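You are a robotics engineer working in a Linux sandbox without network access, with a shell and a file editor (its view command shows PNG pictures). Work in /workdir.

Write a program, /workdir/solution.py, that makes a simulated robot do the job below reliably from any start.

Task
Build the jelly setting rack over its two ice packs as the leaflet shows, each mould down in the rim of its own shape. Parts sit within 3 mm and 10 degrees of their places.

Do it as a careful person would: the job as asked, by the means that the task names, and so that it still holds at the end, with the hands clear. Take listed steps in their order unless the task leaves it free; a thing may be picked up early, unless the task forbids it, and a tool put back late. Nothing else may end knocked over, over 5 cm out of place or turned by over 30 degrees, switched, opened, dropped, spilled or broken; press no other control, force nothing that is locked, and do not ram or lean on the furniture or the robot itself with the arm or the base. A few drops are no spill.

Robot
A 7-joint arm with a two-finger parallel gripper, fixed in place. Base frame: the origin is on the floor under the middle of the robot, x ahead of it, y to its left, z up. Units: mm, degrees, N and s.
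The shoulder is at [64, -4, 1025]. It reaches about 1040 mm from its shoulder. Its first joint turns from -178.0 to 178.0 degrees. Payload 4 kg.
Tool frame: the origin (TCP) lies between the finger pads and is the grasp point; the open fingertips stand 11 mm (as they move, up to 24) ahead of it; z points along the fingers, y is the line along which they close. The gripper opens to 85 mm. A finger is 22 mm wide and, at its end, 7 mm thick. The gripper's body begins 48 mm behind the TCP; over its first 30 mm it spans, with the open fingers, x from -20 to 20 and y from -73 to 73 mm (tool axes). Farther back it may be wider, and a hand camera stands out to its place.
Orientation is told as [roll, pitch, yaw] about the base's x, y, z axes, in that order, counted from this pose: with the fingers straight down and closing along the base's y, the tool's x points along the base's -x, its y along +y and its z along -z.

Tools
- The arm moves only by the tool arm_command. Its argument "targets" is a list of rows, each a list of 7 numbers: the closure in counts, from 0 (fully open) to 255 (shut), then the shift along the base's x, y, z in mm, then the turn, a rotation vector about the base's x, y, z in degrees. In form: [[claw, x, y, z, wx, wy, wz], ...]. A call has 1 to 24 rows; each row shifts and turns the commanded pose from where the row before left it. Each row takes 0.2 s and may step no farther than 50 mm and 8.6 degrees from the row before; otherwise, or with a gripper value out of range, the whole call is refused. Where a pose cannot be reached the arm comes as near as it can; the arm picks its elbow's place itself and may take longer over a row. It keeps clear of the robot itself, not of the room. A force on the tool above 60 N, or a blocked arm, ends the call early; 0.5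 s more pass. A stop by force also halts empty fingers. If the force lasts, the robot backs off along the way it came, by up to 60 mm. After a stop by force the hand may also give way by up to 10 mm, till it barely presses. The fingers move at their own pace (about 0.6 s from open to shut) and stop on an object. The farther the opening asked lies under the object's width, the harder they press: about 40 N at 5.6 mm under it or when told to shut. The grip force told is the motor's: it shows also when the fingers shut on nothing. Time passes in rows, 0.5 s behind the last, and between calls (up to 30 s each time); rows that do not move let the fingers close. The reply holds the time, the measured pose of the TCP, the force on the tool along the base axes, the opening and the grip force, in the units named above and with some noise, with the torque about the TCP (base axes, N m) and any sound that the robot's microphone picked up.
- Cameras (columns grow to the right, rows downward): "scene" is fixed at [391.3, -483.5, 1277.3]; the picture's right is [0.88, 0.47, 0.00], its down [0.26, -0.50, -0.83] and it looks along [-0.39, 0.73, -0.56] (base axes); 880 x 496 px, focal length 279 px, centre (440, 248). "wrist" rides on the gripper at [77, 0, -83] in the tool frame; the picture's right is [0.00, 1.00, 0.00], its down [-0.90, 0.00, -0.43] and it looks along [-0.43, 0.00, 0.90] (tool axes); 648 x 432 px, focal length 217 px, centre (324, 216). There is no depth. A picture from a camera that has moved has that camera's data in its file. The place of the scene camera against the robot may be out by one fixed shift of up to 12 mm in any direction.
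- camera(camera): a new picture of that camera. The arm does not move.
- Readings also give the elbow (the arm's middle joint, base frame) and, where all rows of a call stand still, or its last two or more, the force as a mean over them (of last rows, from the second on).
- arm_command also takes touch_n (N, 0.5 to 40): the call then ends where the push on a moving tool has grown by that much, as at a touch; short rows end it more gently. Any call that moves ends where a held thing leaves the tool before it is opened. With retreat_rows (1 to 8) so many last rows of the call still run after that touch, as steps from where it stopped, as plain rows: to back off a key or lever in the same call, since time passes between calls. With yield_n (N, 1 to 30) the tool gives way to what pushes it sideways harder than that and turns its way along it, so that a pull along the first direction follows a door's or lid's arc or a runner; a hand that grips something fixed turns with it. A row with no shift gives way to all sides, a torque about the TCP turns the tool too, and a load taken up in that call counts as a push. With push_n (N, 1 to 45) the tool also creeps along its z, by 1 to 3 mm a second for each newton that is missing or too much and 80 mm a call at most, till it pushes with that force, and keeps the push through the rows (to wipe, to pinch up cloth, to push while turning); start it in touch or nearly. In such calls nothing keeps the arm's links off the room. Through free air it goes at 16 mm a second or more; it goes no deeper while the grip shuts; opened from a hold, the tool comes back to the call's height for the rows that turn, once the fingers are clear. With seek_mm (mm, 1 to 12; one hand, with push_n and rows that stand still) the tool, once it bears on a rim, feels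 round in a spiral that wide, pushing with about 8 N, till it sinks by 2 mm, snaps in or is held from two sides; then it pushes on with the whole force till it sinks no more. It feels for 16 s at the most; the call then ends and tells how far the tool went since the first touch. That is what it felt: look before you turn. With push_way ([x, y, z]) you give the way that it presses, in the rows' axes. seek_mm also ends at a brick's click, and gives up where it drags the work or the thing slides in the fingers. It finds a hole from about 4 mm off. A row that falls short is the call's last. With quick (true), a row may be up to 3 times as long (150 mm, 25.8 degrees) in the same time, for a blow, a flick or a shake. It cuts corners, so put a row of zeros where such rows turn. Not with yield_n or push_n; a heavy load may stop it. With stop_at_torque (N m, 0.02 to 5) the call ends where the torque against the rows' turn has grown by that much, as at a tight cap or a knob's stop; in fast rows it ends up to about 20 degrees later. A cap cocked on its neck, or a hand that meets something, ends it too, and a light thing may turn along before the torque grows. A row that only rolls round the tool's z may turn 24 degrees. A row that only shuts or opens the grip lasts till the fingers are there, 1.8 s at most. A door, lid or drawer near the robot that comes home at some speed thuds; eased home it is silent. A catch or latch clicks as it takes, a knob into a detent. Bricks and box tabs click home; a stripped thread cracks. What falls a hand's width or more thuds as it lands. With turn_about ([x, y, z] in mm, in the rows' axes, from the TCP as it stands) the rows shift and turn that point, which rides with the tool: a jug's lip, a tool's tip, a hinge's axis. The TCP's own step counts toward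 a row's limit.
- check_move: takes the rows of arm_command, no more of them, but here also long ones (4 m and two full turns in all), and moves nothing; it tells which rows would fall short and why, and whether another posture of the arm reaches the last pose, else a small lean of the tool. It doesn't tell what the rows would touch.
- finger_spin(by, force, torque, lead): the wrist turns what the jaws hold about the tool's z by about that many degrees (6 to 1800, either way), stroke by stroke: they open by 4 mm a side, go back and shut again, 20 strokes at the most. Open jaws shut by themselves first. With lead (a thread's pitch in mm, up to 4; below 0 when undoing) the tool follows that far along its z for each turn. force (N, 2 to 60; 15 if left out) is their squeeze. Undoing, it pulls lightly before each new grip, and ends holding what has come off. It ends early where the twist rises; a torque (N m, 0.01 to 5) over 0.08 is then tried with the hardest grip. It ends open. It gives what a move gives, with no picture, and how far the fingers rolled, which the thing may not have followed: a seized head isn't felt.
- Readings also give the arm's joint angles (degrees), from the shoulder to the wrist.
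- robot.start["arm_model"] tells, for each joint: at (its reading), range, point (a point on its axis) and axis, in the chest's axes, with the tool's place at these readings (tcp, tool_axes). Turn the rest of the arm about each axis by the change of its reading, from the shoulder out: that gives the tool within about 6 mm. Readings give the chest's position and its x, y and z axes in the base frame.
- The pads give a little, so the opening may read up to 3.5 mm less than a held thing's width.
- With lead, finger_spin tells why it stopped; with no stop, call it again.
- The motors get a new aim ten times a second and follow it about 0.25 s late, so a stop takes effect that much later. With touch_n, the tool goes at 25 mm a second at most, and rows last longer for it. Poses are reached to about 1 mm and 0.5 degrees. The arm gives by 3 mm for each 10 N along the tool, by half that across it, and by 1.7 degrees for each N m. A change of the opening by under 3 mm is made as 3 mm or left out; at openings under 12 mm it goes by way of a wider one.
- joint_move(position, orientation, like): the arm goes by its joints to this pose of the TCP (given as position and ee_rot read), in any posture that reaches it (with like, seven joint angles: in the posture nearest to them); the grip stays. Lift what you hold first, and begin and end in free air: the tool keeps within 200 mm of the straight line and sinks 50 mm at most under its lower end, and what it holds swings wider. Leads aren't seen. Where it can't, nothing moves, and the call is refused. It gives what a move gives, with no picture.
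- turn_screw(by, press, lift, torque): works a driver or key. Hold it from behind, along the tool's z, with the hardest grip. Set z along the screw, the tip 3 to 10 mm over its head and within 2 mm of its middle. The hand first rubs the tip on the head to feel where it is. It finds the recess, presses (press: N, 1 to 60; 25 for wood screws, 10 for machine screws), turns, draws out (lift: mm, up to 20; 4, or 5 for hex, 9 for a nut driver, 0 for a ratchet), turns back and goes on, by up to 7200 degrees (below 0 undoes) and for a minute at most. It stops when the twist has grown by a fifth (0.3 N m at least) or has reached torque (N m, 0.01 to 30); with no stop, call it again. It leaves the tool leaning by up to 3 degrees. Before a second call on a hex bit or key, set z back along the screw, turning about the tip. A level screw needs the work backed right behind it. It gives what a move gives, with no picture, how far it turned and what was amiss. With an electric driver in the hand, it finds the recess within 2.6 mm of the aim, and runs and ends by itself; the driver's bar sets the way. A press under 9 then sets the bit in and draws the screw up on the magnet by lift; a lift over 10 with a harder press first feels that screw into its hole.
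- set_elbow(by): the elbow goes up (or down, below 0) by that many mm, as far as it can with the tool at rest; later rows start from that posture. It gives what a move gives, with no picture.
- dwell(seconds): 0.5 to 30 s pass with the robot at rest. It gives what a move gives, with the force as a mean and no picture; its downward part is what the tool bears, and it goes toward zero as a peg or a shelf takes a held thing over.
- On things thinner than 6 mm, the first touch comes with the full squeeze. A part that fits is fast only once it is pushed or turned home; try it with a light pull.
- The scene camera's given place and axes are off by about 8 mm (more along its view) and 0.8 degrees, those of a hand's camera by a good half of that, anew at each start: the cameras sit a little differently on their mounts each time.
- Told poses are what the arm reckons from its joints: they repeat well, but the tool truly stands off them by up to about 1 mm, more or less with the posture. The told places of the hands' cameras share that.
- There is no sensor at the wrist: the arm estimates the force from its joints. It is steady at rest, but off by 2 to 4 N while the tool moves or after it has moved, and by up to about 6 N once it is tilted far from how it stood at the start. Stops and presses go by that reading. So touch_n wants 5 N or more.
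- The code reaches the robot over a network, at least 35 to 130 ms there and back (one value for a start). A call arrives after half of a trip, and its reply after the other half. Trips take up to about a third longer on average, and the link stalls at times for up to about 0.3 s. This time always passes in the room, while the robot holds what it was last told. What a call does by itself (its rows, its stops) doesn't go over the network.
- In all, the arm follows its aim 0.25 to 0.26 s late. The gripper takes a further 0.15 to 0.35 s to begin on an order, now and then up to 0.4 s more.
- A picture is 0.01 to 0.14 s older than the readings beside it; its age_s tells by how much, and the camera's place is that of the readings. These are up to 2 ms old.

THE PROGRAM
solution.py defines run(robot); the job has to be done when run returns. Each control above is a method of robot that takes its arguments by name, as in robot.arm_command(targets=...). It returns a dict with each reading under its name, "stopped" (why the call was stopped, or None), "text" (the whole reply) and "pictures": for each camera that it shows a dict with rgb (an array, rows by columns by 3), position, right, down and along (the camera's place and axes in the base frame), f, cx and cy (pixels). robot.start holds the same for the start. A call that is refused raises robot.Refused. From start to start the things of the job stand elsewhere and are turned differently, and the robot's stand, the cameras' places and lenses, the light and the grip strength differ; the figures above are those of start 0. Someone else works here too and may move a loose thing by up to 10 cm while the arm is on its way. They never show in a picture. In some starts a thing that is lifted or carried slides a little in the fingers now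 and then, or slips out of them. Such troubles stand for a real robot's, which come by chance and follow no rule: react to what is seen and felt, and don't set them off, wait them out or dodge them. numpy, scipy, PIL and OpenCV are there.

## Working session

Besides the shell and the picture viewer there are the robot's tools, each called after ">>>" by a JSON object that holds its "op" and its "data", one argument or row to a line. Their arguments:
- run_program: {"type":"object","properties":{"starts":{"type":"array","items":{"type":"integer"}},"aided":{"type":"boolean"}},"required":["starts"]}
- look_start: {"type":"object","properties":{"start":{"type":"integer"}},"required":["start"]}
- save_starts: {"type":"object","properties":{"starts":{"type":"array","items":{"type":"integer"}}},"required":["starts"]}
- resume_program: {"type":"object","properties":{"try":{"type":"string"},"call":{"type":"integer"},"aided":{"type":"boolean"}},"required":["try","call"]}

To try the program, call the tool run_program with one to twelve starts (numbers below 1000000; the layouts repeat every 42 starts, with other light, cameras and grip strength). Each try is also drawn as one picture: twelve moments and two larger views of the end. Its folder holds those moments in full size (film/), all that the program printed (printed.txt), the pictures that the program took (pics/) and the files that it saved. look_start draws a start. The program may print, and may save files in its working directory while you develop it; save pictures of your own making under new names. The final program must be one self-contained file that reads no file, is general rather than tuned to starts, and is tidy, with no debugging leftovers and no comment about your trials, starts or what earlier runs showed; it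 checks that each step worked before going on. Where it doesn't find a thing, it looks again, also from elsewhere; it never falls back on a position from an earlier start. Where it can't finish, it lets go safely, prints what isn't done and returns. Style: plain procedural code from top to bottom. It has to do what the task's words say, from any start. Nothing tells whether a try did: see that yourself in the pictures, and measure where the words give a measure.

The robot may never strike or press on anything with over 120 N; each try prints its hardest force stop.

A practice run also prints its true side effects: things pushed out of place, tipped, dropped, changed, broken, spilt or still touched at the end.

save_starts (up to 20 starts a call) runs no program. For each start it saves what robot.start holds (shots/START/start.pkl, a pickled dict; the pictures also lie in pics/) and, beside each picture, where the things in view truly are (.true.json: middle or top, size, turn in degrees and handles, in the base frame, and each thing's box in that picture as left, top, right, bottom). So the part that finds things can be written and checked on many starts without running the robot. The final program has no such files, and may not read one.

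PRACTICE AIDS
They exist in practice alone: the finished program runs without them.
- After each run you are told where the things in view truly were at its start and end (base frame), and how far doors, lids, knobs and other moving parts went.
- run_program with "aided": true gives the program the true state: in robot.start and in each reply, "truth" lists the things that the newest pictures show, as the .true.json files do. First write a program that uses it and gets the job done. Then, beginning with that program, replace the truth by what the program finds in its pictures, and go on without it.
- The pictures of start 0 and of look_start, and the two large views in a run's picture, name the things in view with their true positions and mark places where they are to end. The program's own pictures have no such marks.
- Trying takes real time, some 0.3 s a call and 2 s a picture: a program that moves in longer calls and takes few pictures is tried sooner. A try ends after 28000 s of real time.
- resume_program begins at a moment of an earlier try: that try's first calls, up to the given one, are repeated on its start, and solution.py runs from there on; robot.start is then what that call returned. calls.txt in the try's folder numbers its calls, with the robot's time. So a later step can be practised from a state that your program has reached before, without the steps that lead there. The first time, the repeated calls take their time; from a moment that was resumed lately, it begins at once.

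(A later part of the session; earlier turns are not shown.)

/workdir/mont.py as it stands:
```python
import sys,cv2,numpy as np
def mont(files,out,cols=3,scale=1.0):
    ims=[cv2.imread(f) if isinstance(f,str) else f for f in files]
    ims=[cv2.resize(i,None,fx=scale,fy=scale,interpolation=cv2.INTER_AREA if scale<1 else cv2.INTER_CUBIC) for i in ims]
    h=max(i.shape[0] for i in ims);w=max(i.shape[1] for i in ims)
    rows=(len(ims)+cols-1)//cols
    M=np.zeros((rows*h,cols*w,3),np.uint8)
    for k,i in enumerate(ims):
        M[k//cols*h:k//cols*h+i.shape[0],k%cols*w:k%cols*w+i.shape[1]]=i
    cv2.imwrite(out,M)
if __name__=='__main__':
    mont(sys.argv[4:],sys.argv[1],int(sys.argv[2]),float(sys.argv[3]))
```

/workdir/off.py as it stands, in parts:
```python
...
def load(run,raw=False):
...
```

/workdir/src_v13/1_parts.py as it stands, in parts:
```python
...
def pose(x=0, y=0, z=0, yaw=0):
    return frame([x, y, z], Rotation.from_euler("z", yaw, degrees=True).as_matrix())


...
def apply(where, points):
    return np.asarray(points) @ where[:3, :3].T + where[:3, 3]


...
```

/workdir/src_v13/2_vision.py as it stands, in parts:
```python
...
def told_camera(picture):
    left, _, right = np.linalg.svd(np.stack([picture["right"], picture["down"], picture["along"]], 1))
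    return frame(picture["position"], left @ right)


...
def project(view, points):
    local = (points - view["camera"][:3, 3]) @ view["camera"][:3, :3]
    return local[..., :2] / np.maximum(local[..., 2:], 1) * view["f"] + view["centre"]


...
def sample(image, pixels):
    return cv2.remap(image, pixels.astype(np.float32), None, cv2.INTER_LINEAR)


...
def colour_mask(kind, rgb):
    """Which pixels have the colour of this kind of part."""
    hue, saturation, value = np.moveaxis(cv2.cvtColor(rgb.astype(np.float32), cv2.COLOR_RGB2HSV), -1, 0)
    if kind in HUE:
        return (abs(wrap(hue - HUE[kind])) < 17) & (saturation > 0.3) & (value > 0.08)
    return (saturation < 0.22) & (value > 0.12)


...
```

```bash
cd /workdir && md5sum solution.py final_v2.py && tail -3 truth_v2.txt && cat t42.py && cat t43.py && wc -l solution.py
```

```text
21dcb73d04668fbc66cb08ac14fe2290  solution.py
21dcb73d04668fbc66cb08ac14fe2290  final_v2.py
1029 P681,272,-100 W681,271,-100 he634,221,80 st646,279,-64 le655,335,-99 T681,271,-100 sq727,322,-101 sq635,221,-101 tr648,281,-41 tr722,264,-100 hx655,334,-100 hx707,208,-100 po752,358,0 po609,184,0 po644,378,0 po718,165,0
1030 P596,264,-82 W595,264,-82 T596,264,-82 sq623,327,-82 sq568,202,-82 tr561,263,-22 tr637,271,-82 hx641,212,-82 hx551,317,-82 po636,369,0 po555,159,0 po663,174,0 po527,353,0
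1031 P743,312,-80 W742,312,-80 he716,249,100 st708,305,-116 le790,261,-80 le696,362,-78 T742,312,-80 sq769,375,-80 sq717,248,-80 tr708,310,-20 tr783,319,-77 hx789,262,-140 hx695,362,-80 po813,225,0 po705,206,0 po780,418,0
from off import *
D=open('truth_v2.txt').read().strip()
import re
N={'he':'heart','st':'star','le':'leaf','sq':'square','tr':'triangle','hx':'hexagon'}
for line in D.split('\n'):
    n,*items=line.split(); items=[(re.match('[A-Za-z]+',i)[0],[float(x) for x in re.findall(r'-?\d+',i)]) for i in items]
    px,py,pa=items[0][1]; pan=pose(px,py,0,pa); worst=(0,''); wa=0
    for k,(x,y,a) in items[1:]:
        if k in 'WT': d=np.hypot(x-px,y-py); da=wrap(a-pa,180)
        elif k=='po': d=min(np.linalg.norm(apply(pan,[*s,0])[:2]-[x,y]) for s in SOCKETS); da=0
        else:
            sh=N[k]; deck='white deck' if k in('he','st','le') else 'teal deck'
            o=lip(sh,1,720)[0]; mid=(o.min(0)+o.max(0))/2
            yaw=a+90+(-60 if sh=='leaf' else 0)
            c=np.array([x,y])-pose(yaw=yaw)[:2,:2]@mid
            seats=[pan@pose(sx,sy,0,t) for nm,sx,sy,t in rims_of(deck) if nm==sh]
            s=min(seats,key=lambda s:np.linalg.norm(s[:2,3]-c)); d=np.linalg.norm(s[:2,3]-c); da=wrap(yaw-yaw_of(s),360/FOLD[sh])
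        worst=max(worst,(round(d,1),k)); wa=max(wa,abs(da))
    print(n,len(items)-1,'parts; worst offset from the pan-based place',worst[0],worst[1],'worst turn',round(wa))
from off import *
import re,sys
from PIL import Image, ImageDraw
PAN={int(l.split()[0]):[float(x) for x in re.findall(r'-?\d+',l.split()[1])] for l in open('truth_v2.txt')}
PAN={s:p for s,p in PAN.items() if int(sys.argv[1])<=s<=int(sys.argv[2])}
def cam_of(f):
    j=json.load(open(f[:-4]+'.json')); return {'camera':told_camera(j),'f':j['f'],'centre':np.array([j['cx'],j['cy']])-.5}
def top(f,pan,z):
    v=cam_of(f); rgb=np.asarray(Image.open(f).convert('RGB'))
    g=np.stack(np.meshgrid(np.arange(-135,135,.72),np.arange(-92,92,.72)[::-1]),-1)
    px=project(v,apply(pose(*pan[:2],0,pan[2]),np.concatenate([g,np.full(g.shape[:2]+(1,),z)],-1)))
    return sample(rgb,px),((px>0)&(px<[648,432])).all(-1).mean(),v['camera']
def col(img,kind): return colour_mask(kind,img.astype(np.float32)/255).mean()
n=(len(PAN)+3)//4; A=Image.new('RGB',(375*4,256*n)); B=A.copy()
for i,(s,pan) in enumerate(PAN.items()):
    fs=sorted(glob.glob(f'runs/0??_start{s}/pics/*_wrist.png'),key=lambda f:int(f.split('/')[-1].split('_')[0]))[9:]
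    packs=None
    for f in fs[:26]:
        im,ins,cam=top(f,pan,760)
        if np.linalg.norm(cam[:2,3]-pan[:2])>260: continue
        if col(im,'star')>.01 : break
        if min(col(im[70:186,100:160],'pack'),col(im[70:186,215:275],'pack'))>.6: packs=im
    lower=(0,None)
    for f in fs[30:]:
        im,ins,cam=top(f,pan,790)
        if col(im,'teal deck')>.1: break
        sc=min(col(h,k) for k in('heart','star','leaf') for h in (im[:128],im[128:]))
        if np.linalg.norm(cam[:2,3]-pan[:2])<130 and sc>.008 and sc*ins/np.linalg.norm([*(cam[:2,3]-pan[:2]),40])>lower[0]: lower=(sc*ins/np.linalg.norm([*(cam[:2,3]-pan[:2]),40]),im)
    for M,im in ((A,packs),(B,lower[1])):
        if im is not None: M.paste(Image.fromarray(im),(375*(i%4),256*(i//4)))
        ImageDraw.Draw(M).text((375*(i%4)+4,256*(i//4)+4),str(s),fill='red')
A.save('view/final_packs.png'); B.save('view/final_lower.png')
1452 solution.py
```

```bash
cd /workdir && cat >> truth_v2.txt <<'EOF'
1032 P669,253,-103 W668,253,-103 he619,205,77 st633,261,-67 le645,317,-103 T668,253,-103 sq716,301,-102 sq620,204,-102 tr635,264,-43 tr708,243,-102 hx645,317,-103 hx692,187,-102 po636,360,0 po593,169,0 po744,336,0 po700,145,0
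1033 P628,215,98 W628,215,-82 he599,153,98 st594,210,-46 le584,268,-82 T628,215,-82 sq600,153,-83 sq658,278,-82 tr593,214,-23 tr669,221,-82 hx673,163,-83 hx584,268,-82 po587,111,0 po561,305,0 po696,125,0 po670,319,0
1034 P626,255,96 W627,255,-84 he595,194,96 st591,252,-48 le583,309,-83 le669,202,-83 T626,256,-84 sq596,194,-83 sq657,317,-84 tr591,255,-24 tr668,260,-84 hx669,202,-84 hx584,309,-84 po692,164,0 po561,347,0 po670,359,0
1035 P567,177,-88 W566,177,-88 he531,117,92 st531,176,-51 le527,234,-88 T566,176,-88 sq602,237,-88 sq532,117,-87 tr531,180,-28 tr608,178,-88 hx527,234,-87 hx606,119,-88 po515,76,0 po507,272,0 po625,81,0 po617,277,0
1036 P687,208,-86 W687,208,-86 he654,147,94 st652,206,-50 le646,263,-86 T687,208,-86 sq721,269,-86 sq655,147,-86 tr653,209,-26 tr729,211,-86 hx729,153,-85 hx646,263,-85 po749,115,0 po625,301,0 po734,310,0 po639,106,0
1037 P608,306,-75 W608,305,-75 T608,306,-76 sq630,372,-76 sq586,241,-76 tr576,294,-136 tr648,317,-76 hx658,259,-16 hx558,353,-76 po579,197,0 po636,414,0 po530,386,0 po686,225,0
1038 P621,261,-102 W620,260,-101 he572,211,78 st585,268,-65 le645,197,-101 T621,260,-102 sq573,210,-101 sq668,309,-101 tr587,271,-41 tr662,252,-101 hx645,196,-101 hx595,324,-102 po585,367,0 po547,175,0 po693,345,0 po655,153,0
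1039 P549,321,-89 W549,321,-89 he512,262,91 st514,321,-53 le510,378,-89 T548,321,-89 sq513,262,-89 sq585,380,-89 tr514,324,-29 tr591,323,-89 hx511,378,-89 hx587,264,-29 po605,224,0 po601,420,0 po492,418,0 po495,222,0
1040 P618,245,-88 W618,245,-88 he583,186,91 st584,244,-51 le580,302,-87 T618,245,-88 sq653,304,-88 sq584,186,-88 tr583,248,-27 tr660,247,-87 hx579,302,-27 hx657,189,-147 po568,145,0 po560,341,0 po669,346,0 po677,150,0
EOF
python3 t42.py | tail -17; python3 t43.py 1024 1040; ls runs | tail -12
```

```text
1024 15 parts; worst offset from the pan-based place 1.4 hx worst turn 1
1025 15 parts; worst offset from the pan-based place 1.3 st worst turn 0
1026 15 parts; worst offset from the pan-based place 2.0 po worst turn 1
1027 15 parts; worst offset from the pan-based place 1.5 po worst turn 1
1028 15 parts; worst offset from the pan-based place 1.1 st worst turn 1
1029 15 parts; worst offset from the pan-based place 1.6 hx worst turn 1
1030 12 parts; worst offset from the pan-based place 1.6 sq worst turn 0
1031 15 parts; worst offset from the pan-based place 1.6 hx worst turn 3
1032 15 parts; worst offset from the pan-based place 2.1 sq worst turn 1
1033 15 parts; worst offset from the pan-based place 1.9 st worst turn 1
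1034 15 parts; worst offset from the pan-based place 1.3 po worst turn 1
1035 15 parts; worst offset from the pan-based place 1.9 po worst turn 1
1036 15 parts; worst offset from the pan-based place 1.3 sq worst turn 1
1037 12 parts; worst offset from the pan-based place 1.4 sq worst turn 1
1038 15 parts; worst offset from the pan-based place 2.9 po worst turn 1
1039 15 parts; worst offset from the pan-based place 1.4 tr worst turn 0
1040 15 parts; worst offset from the pan-based place 2.0 st worst turn 1
046_start1029
046_start1030
046_start1031
047_start1032
047_start1033
047_start1034
047_start1035
047_start1036
047_start1037
047_start1038
047_start1039
047_start1040
```

View /workdir/view/final_packs.png

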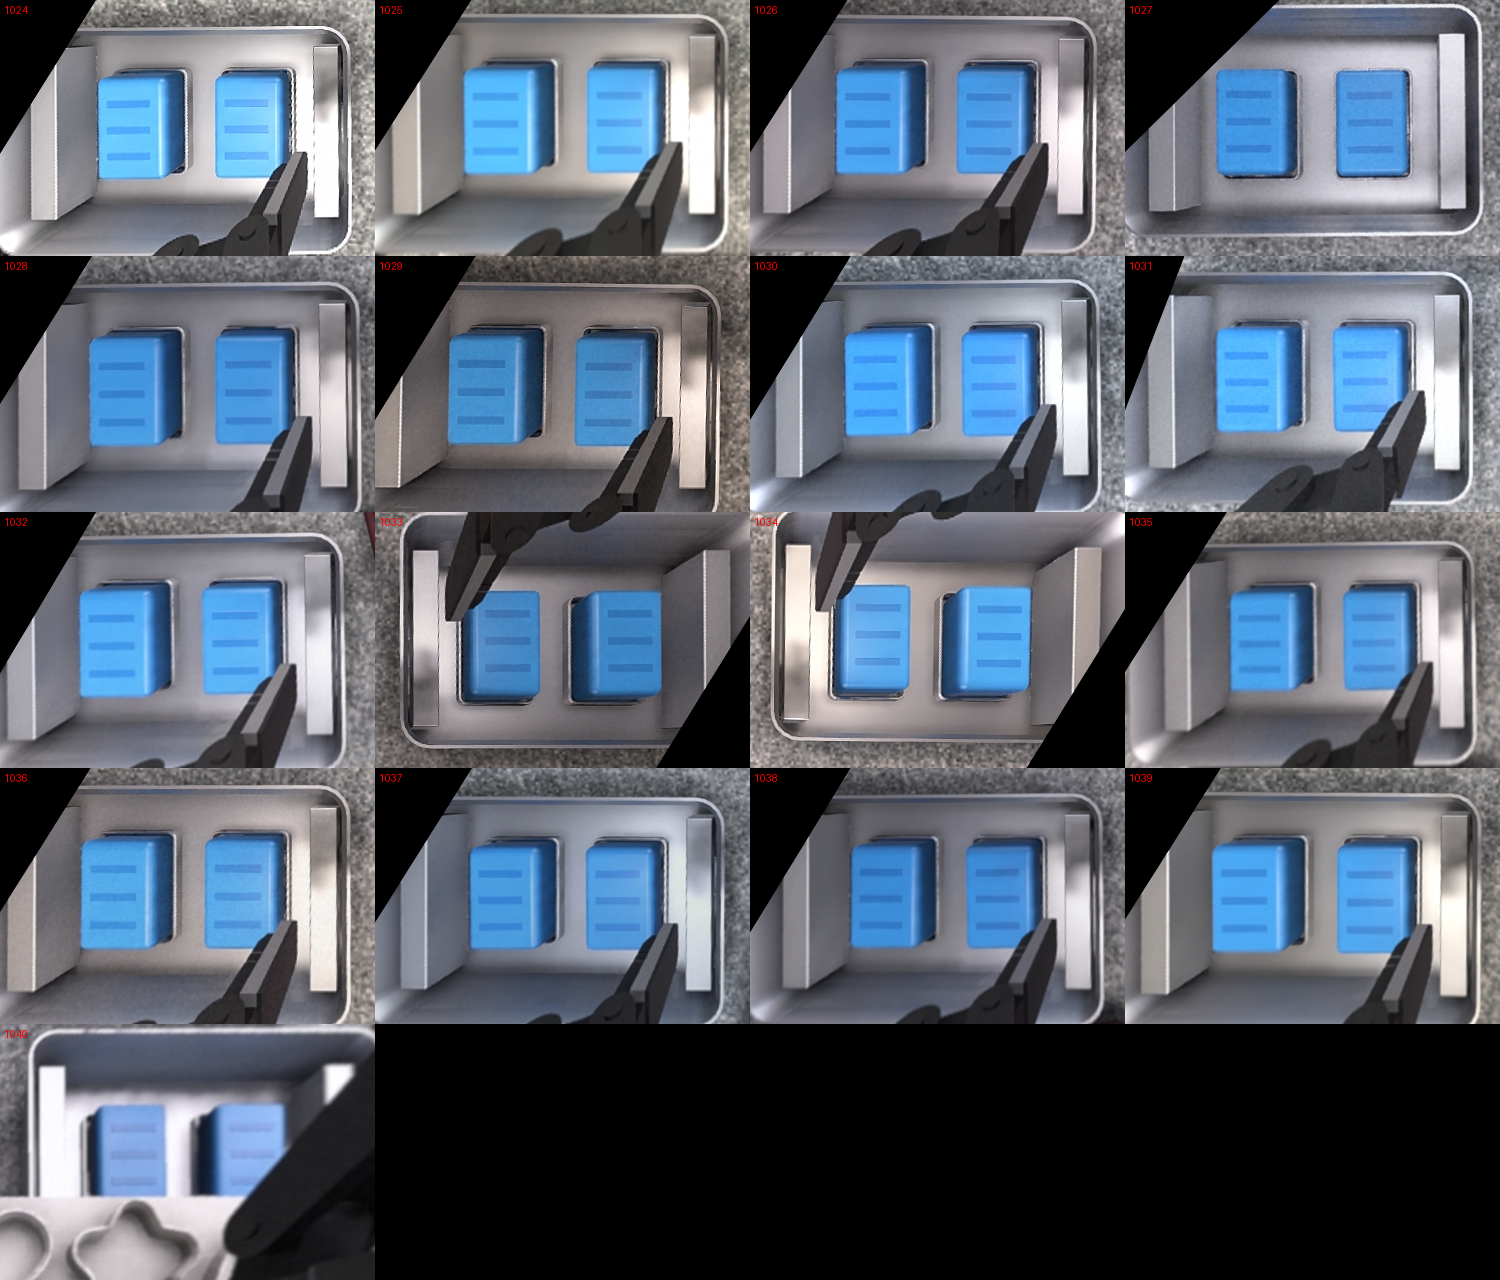

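View /workdir/view/final_lower.png

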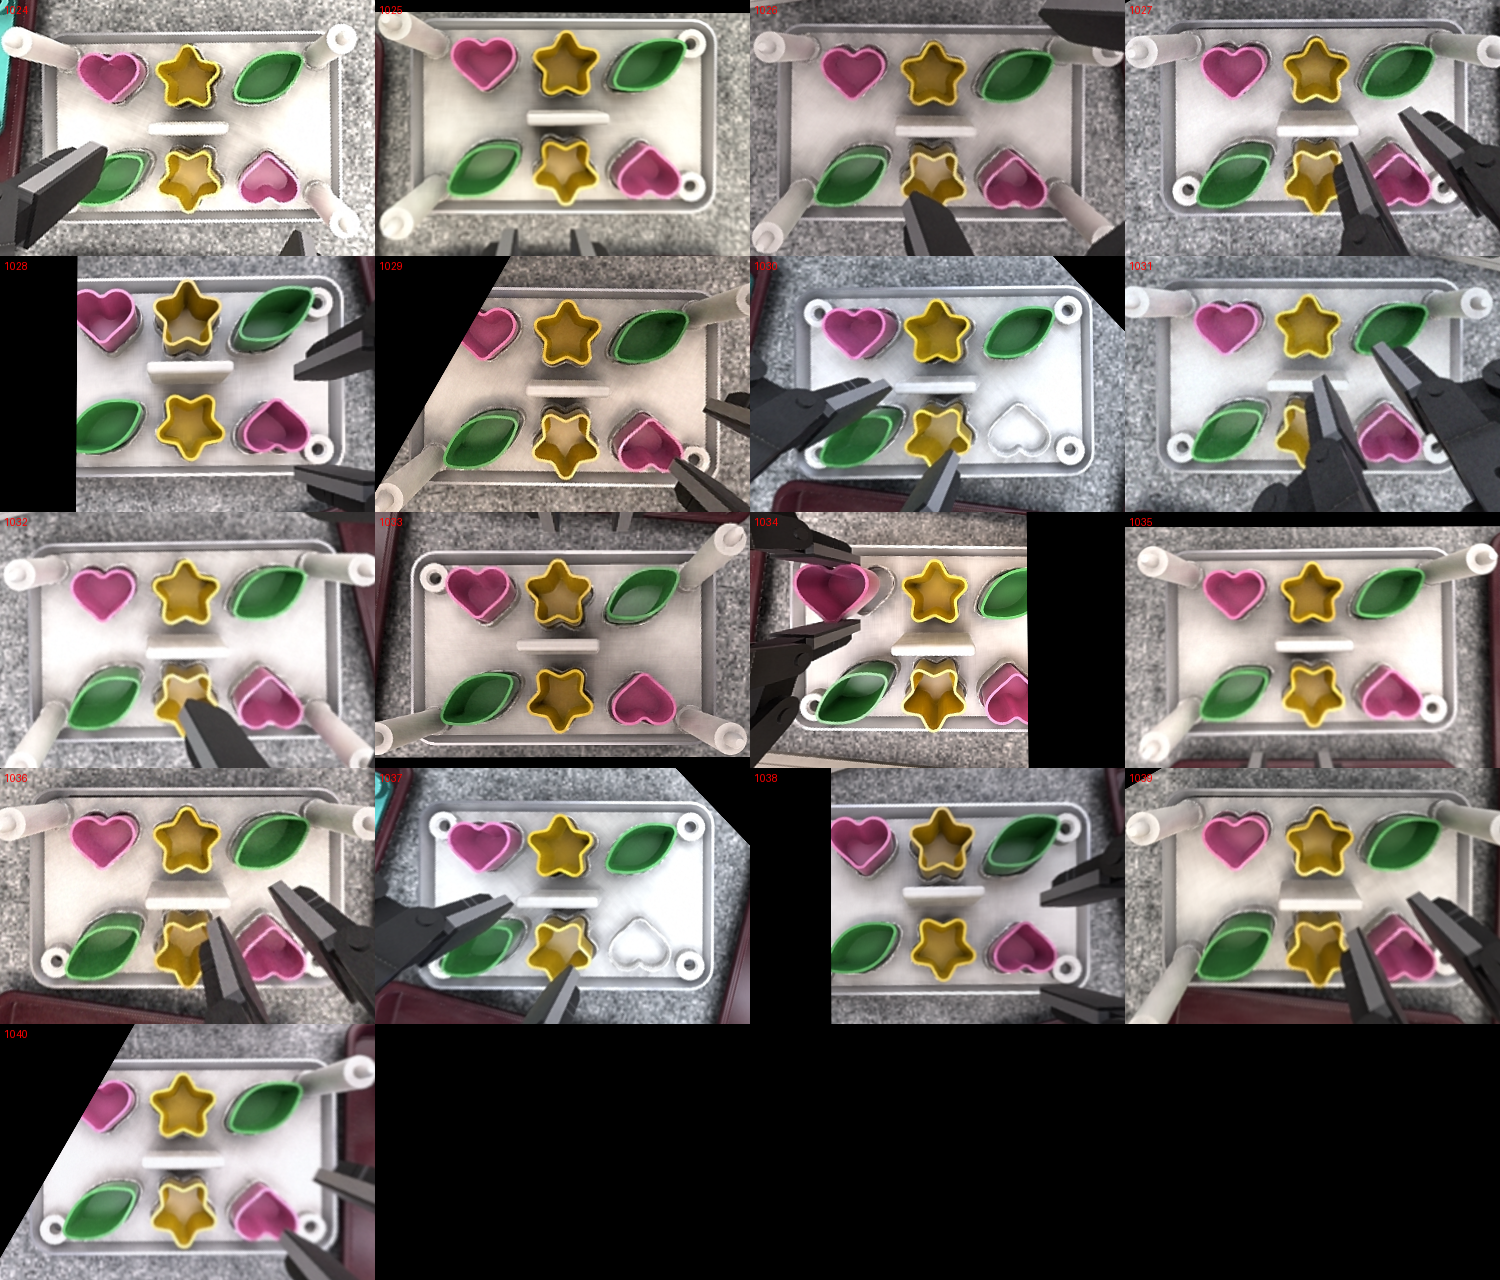

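```bash
cd /workdir && cat > t44.py <<'EOF'
from off import *
import re,sys
from PIL import Image, ImageDraw
PAN={int(l.split()[0]):[float(x) for x in re.findall(r'-?\d+',l.split()[1])] for l in open('truth_v2.txt')}
S=[int(a) for a in sys.argv[1:]]
def cam_of(f):
    j=json.load(open(f[:-4]+'.json')); return {'camera':told_camera(j),'f':j['f'],'centre':np.array([j['cx'],j['cy']])-.5}
def top(f,pan,z):
    v=cam_of(f); rgb=np.asarray(Image.open(f).convert('RGB'))
    g=np.stack(np.meshgrid(np.arange(-135,135,.72),np.arange(-92,92,.72)[::-1]),-1)
    px=project(v,apply(pose(*pan[:2],0,pan[2]),np.concatenate([g,np.full(g.shape[:2]+(1,),z)],-1)))
    return sample(rgb,px),((px>0)&(px<[648,432])).all(-1).mean(),v['camera']
def col(img,kind): return colour_mask(kind,img.astype(np.float32)/255).mean()
B=Image.new('RGB',(375*4,256*len(S)))
for i,s in enumerate(S):
    pan=PAN[s]
    fs=sorted(glob.glob(f'runs/0??_start{s}/pics/*_wrist.png'),key=lambda f:int(f.split('/')[-1].split('_')[0]))[39:]
    got=[]
    for f in fs:
        im,ins,cam=top(f,pan,790)
        if col(im,'teal deck')>.1 and len(got)>8: break
        if np.linalg.norm(cam[:2,3]-pan[:2])<190 and ins>.85 and col(im,'star')>.015 and col(im,'teal deck')<.05: got.append((f,im))
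    for k,(f,im) in enumerate(got[-4:]):
        B.paste(Image.fromarray(im),(375*k,256*i)); ImageDraw.Draw(B).text((375*k+4,256*i+4),f"{s} {f.split('/')[-1]}",fill='red')
B.save('view/final_lower2.png')
EOF
python3 t44.py 1028 1030 1034 1037 1038; for s in 1037 1038; do echo == $s; cat runs/047_start$s/printed.txt; done
```

```text
== 1037
Setback: the jaws missed the leaf.
The rack is built.
== 1038
Setback: the jaws missed the triangle.
The rack is built.
```

View /workdir/view/final_lower2.png

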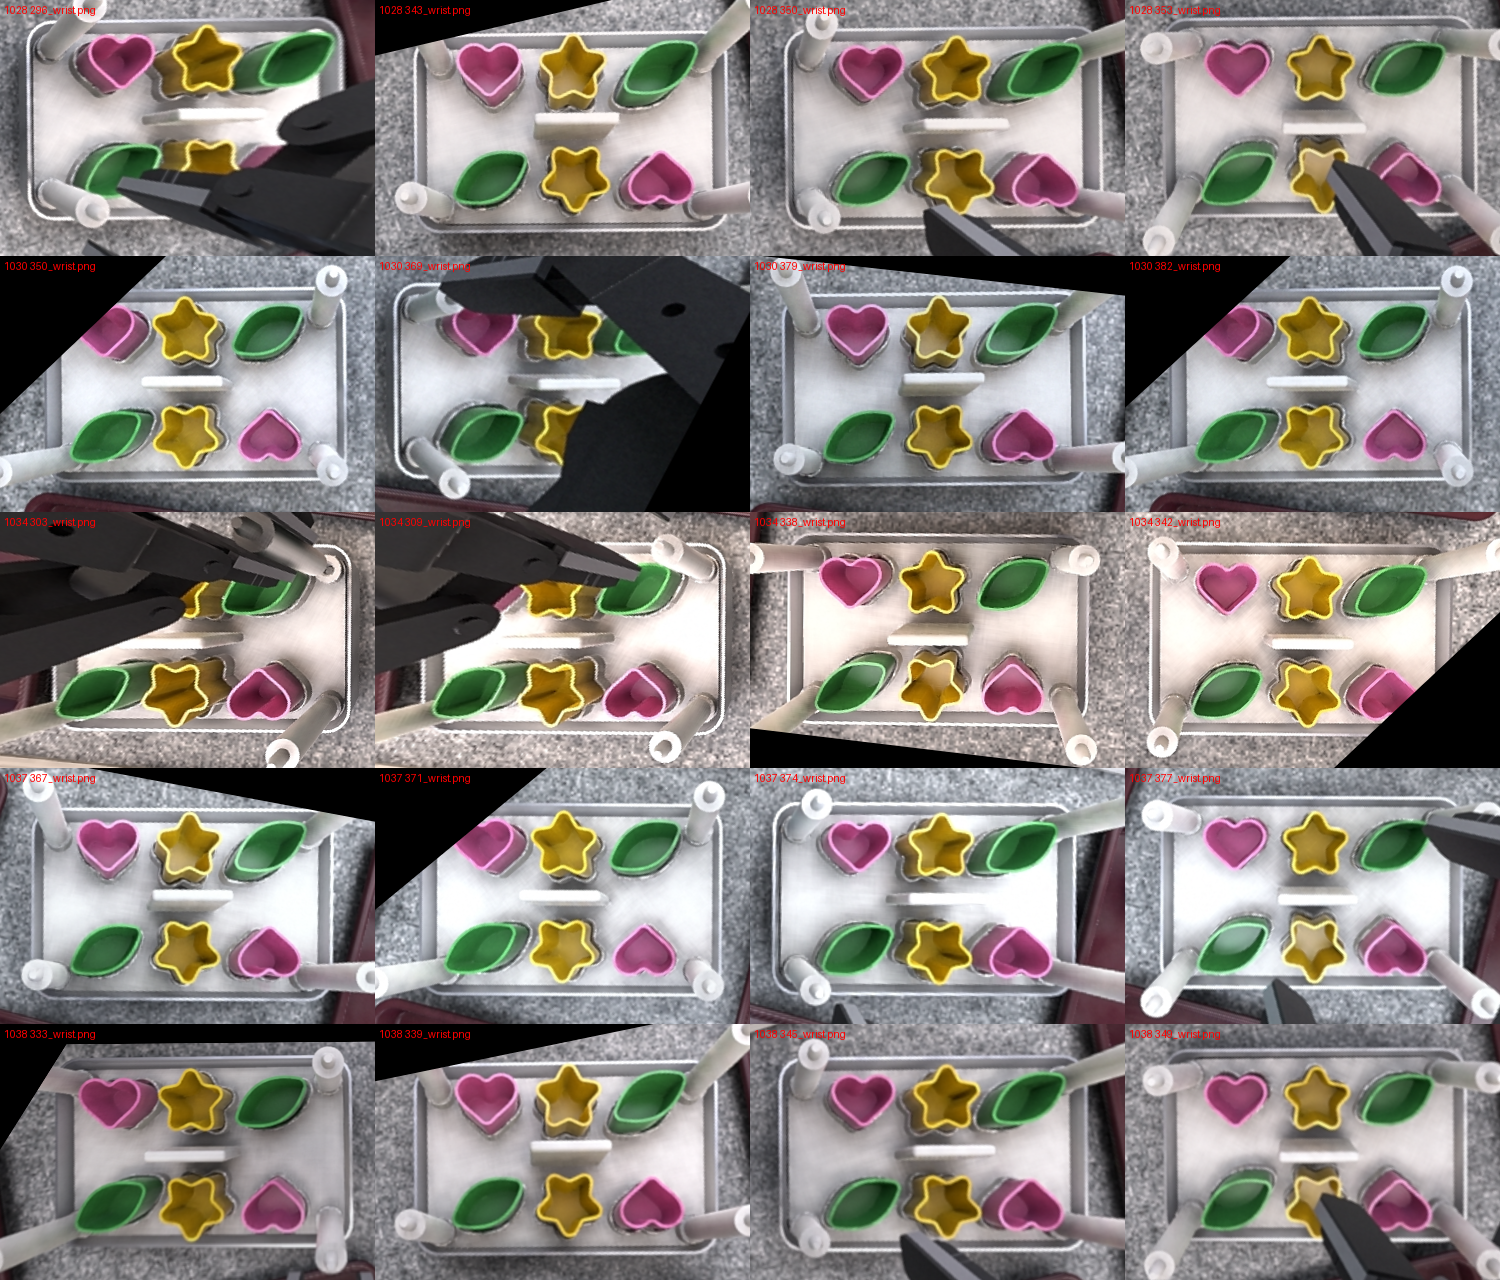

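```bash
cd /workdir && ls runs/047_start1037 | head; head -20 runs/047_start1037/calls.txt | cut -c1-260; grep -n "missed" -B40 -A12 solution.py | sed -n 1,120p
```

```text
calls.txt
film
film.png
pics
printed.txt
solution.py
1 7.1 s joint_move
2 10.1 s arm_command
3 10.8 s arm_command
4 10.9 s camera
5 14.4 s arm_command
6 15.2 s arm_command
7 15.2 s camera
8 19.2 s arm_command
9 20.0 s arm_command
10 20.0 s camera
11 25.4 s arm_command
12 26.2 s arm_command
13 26.2 s camera
14 31.6 s arm_command
15 32.6 s arm_command
16 33.3 s arm_command
17 33.4 s camera
18 38.7 s arm_command
19 40.3 s arm_command
20 40.3 s camera
1158-        if other is not thing and other["on"] is None and other["kind"] in [*SMALL, "pack"] \
1159-                and apart(pose_of(other), pose_of(thing)) < 160 \
1160-                and in_sight(view, apply(pose_of(other), EDGES[other["kind"]]["points"]), other).mean() > 0.9:
1161-            where, quality = locate(other, [view])
1162-            if quality > PLAIN and apart(where, pose_of(other)) > 3:
1163-                slide_to(other, where)
1164-
1165-
1166-# ---------------------------------------------------------------- taking a part and setting it
1167-
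1168-def approach(kind, support, seat):
1169-    """Hovers over a loose part of this kind until it shows where it was expected, and gives the plan for it."""
1170-    loose = [thing for thing in state["things"] if thing["kind"].endswith(kind) and thing["on"] is None]
1171-    chosen, shift = [state["part"]] if state["part"] else [], np.inf
1172-    for _ in range(8):
1173-        plan = best_plan(chosen, pose_of(support) @ seat) or best_plan(loose, pose_of(support) @ seat)
1174-        if plan is None:
1175-            raise Setback(f"no grip suits the {kind}")
1176-        state["part"], chosen, hover = plan["thing"], [plan["thing"]], raised(plan["tool"], HOVER)
1177-        aim_fingers(plan["width"] + plan["slack"])
1178-        if shift < 3 and near(hover, 7):
1179-            return plan
1180-        travel(hover)
1181-        view = look()
1182-        shift = keep_track(plan["thing"], view)
1183-        note_neighbours(plan["thing"], view)
1184-    raise Setback(f"the {kind} does not come to rest")
1185-
1186-
1187-def take(plan):
1188-    """Grips a part and lifts it."""
1189-    thing, tool, kind = plan["thing"], plan["tool"], plan["thing"]["kind"]
1190-    settle(pose(*pose_of(thing)[:3, 2] * (grip_depth(kind) + 6)) @ tool)
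1191-    left = lower(tool)
1192-    if left > 3:
1193-        thing.setdefault("shunned", []).append((tool, plan["slack"]))
1194-        raise Setback(f"the fingers came down on something at the {kind}")
1195-    set_fingers(0)
1196-    if abs(state["opening"] - plan["width"]) > 4:
1197-        set_fingers(plan["width"] + plan["slack"])
1198:        raise Setback(f"the jaws missed the {kind}")
1199-    state.update(width=state["opening"], source=state["tool"])
1200-    hand_over(thing, "hand")
1201-    thing["pose"][1, 3] -= apply(np.linalg.inv(state["tool"]), tool[:3, 3])[1]
1202-    if kind == "lying post":
1203-        thing.update(kind="post", pose=thing["pose"] @ plan["turn"] @ LYING)
1204-    lift(HOVER)
1205-
1206-
1207-def setting_for(thing, where):
1208-    """The tool's pose for letting a held part go into this place."""
1209-    grip, points, best = np.linalg.inv(thing["pose"]), obstacles(where, thing), (np.inf, None)
1210-    for drawback, release in releases(thing["kind"], where):
```

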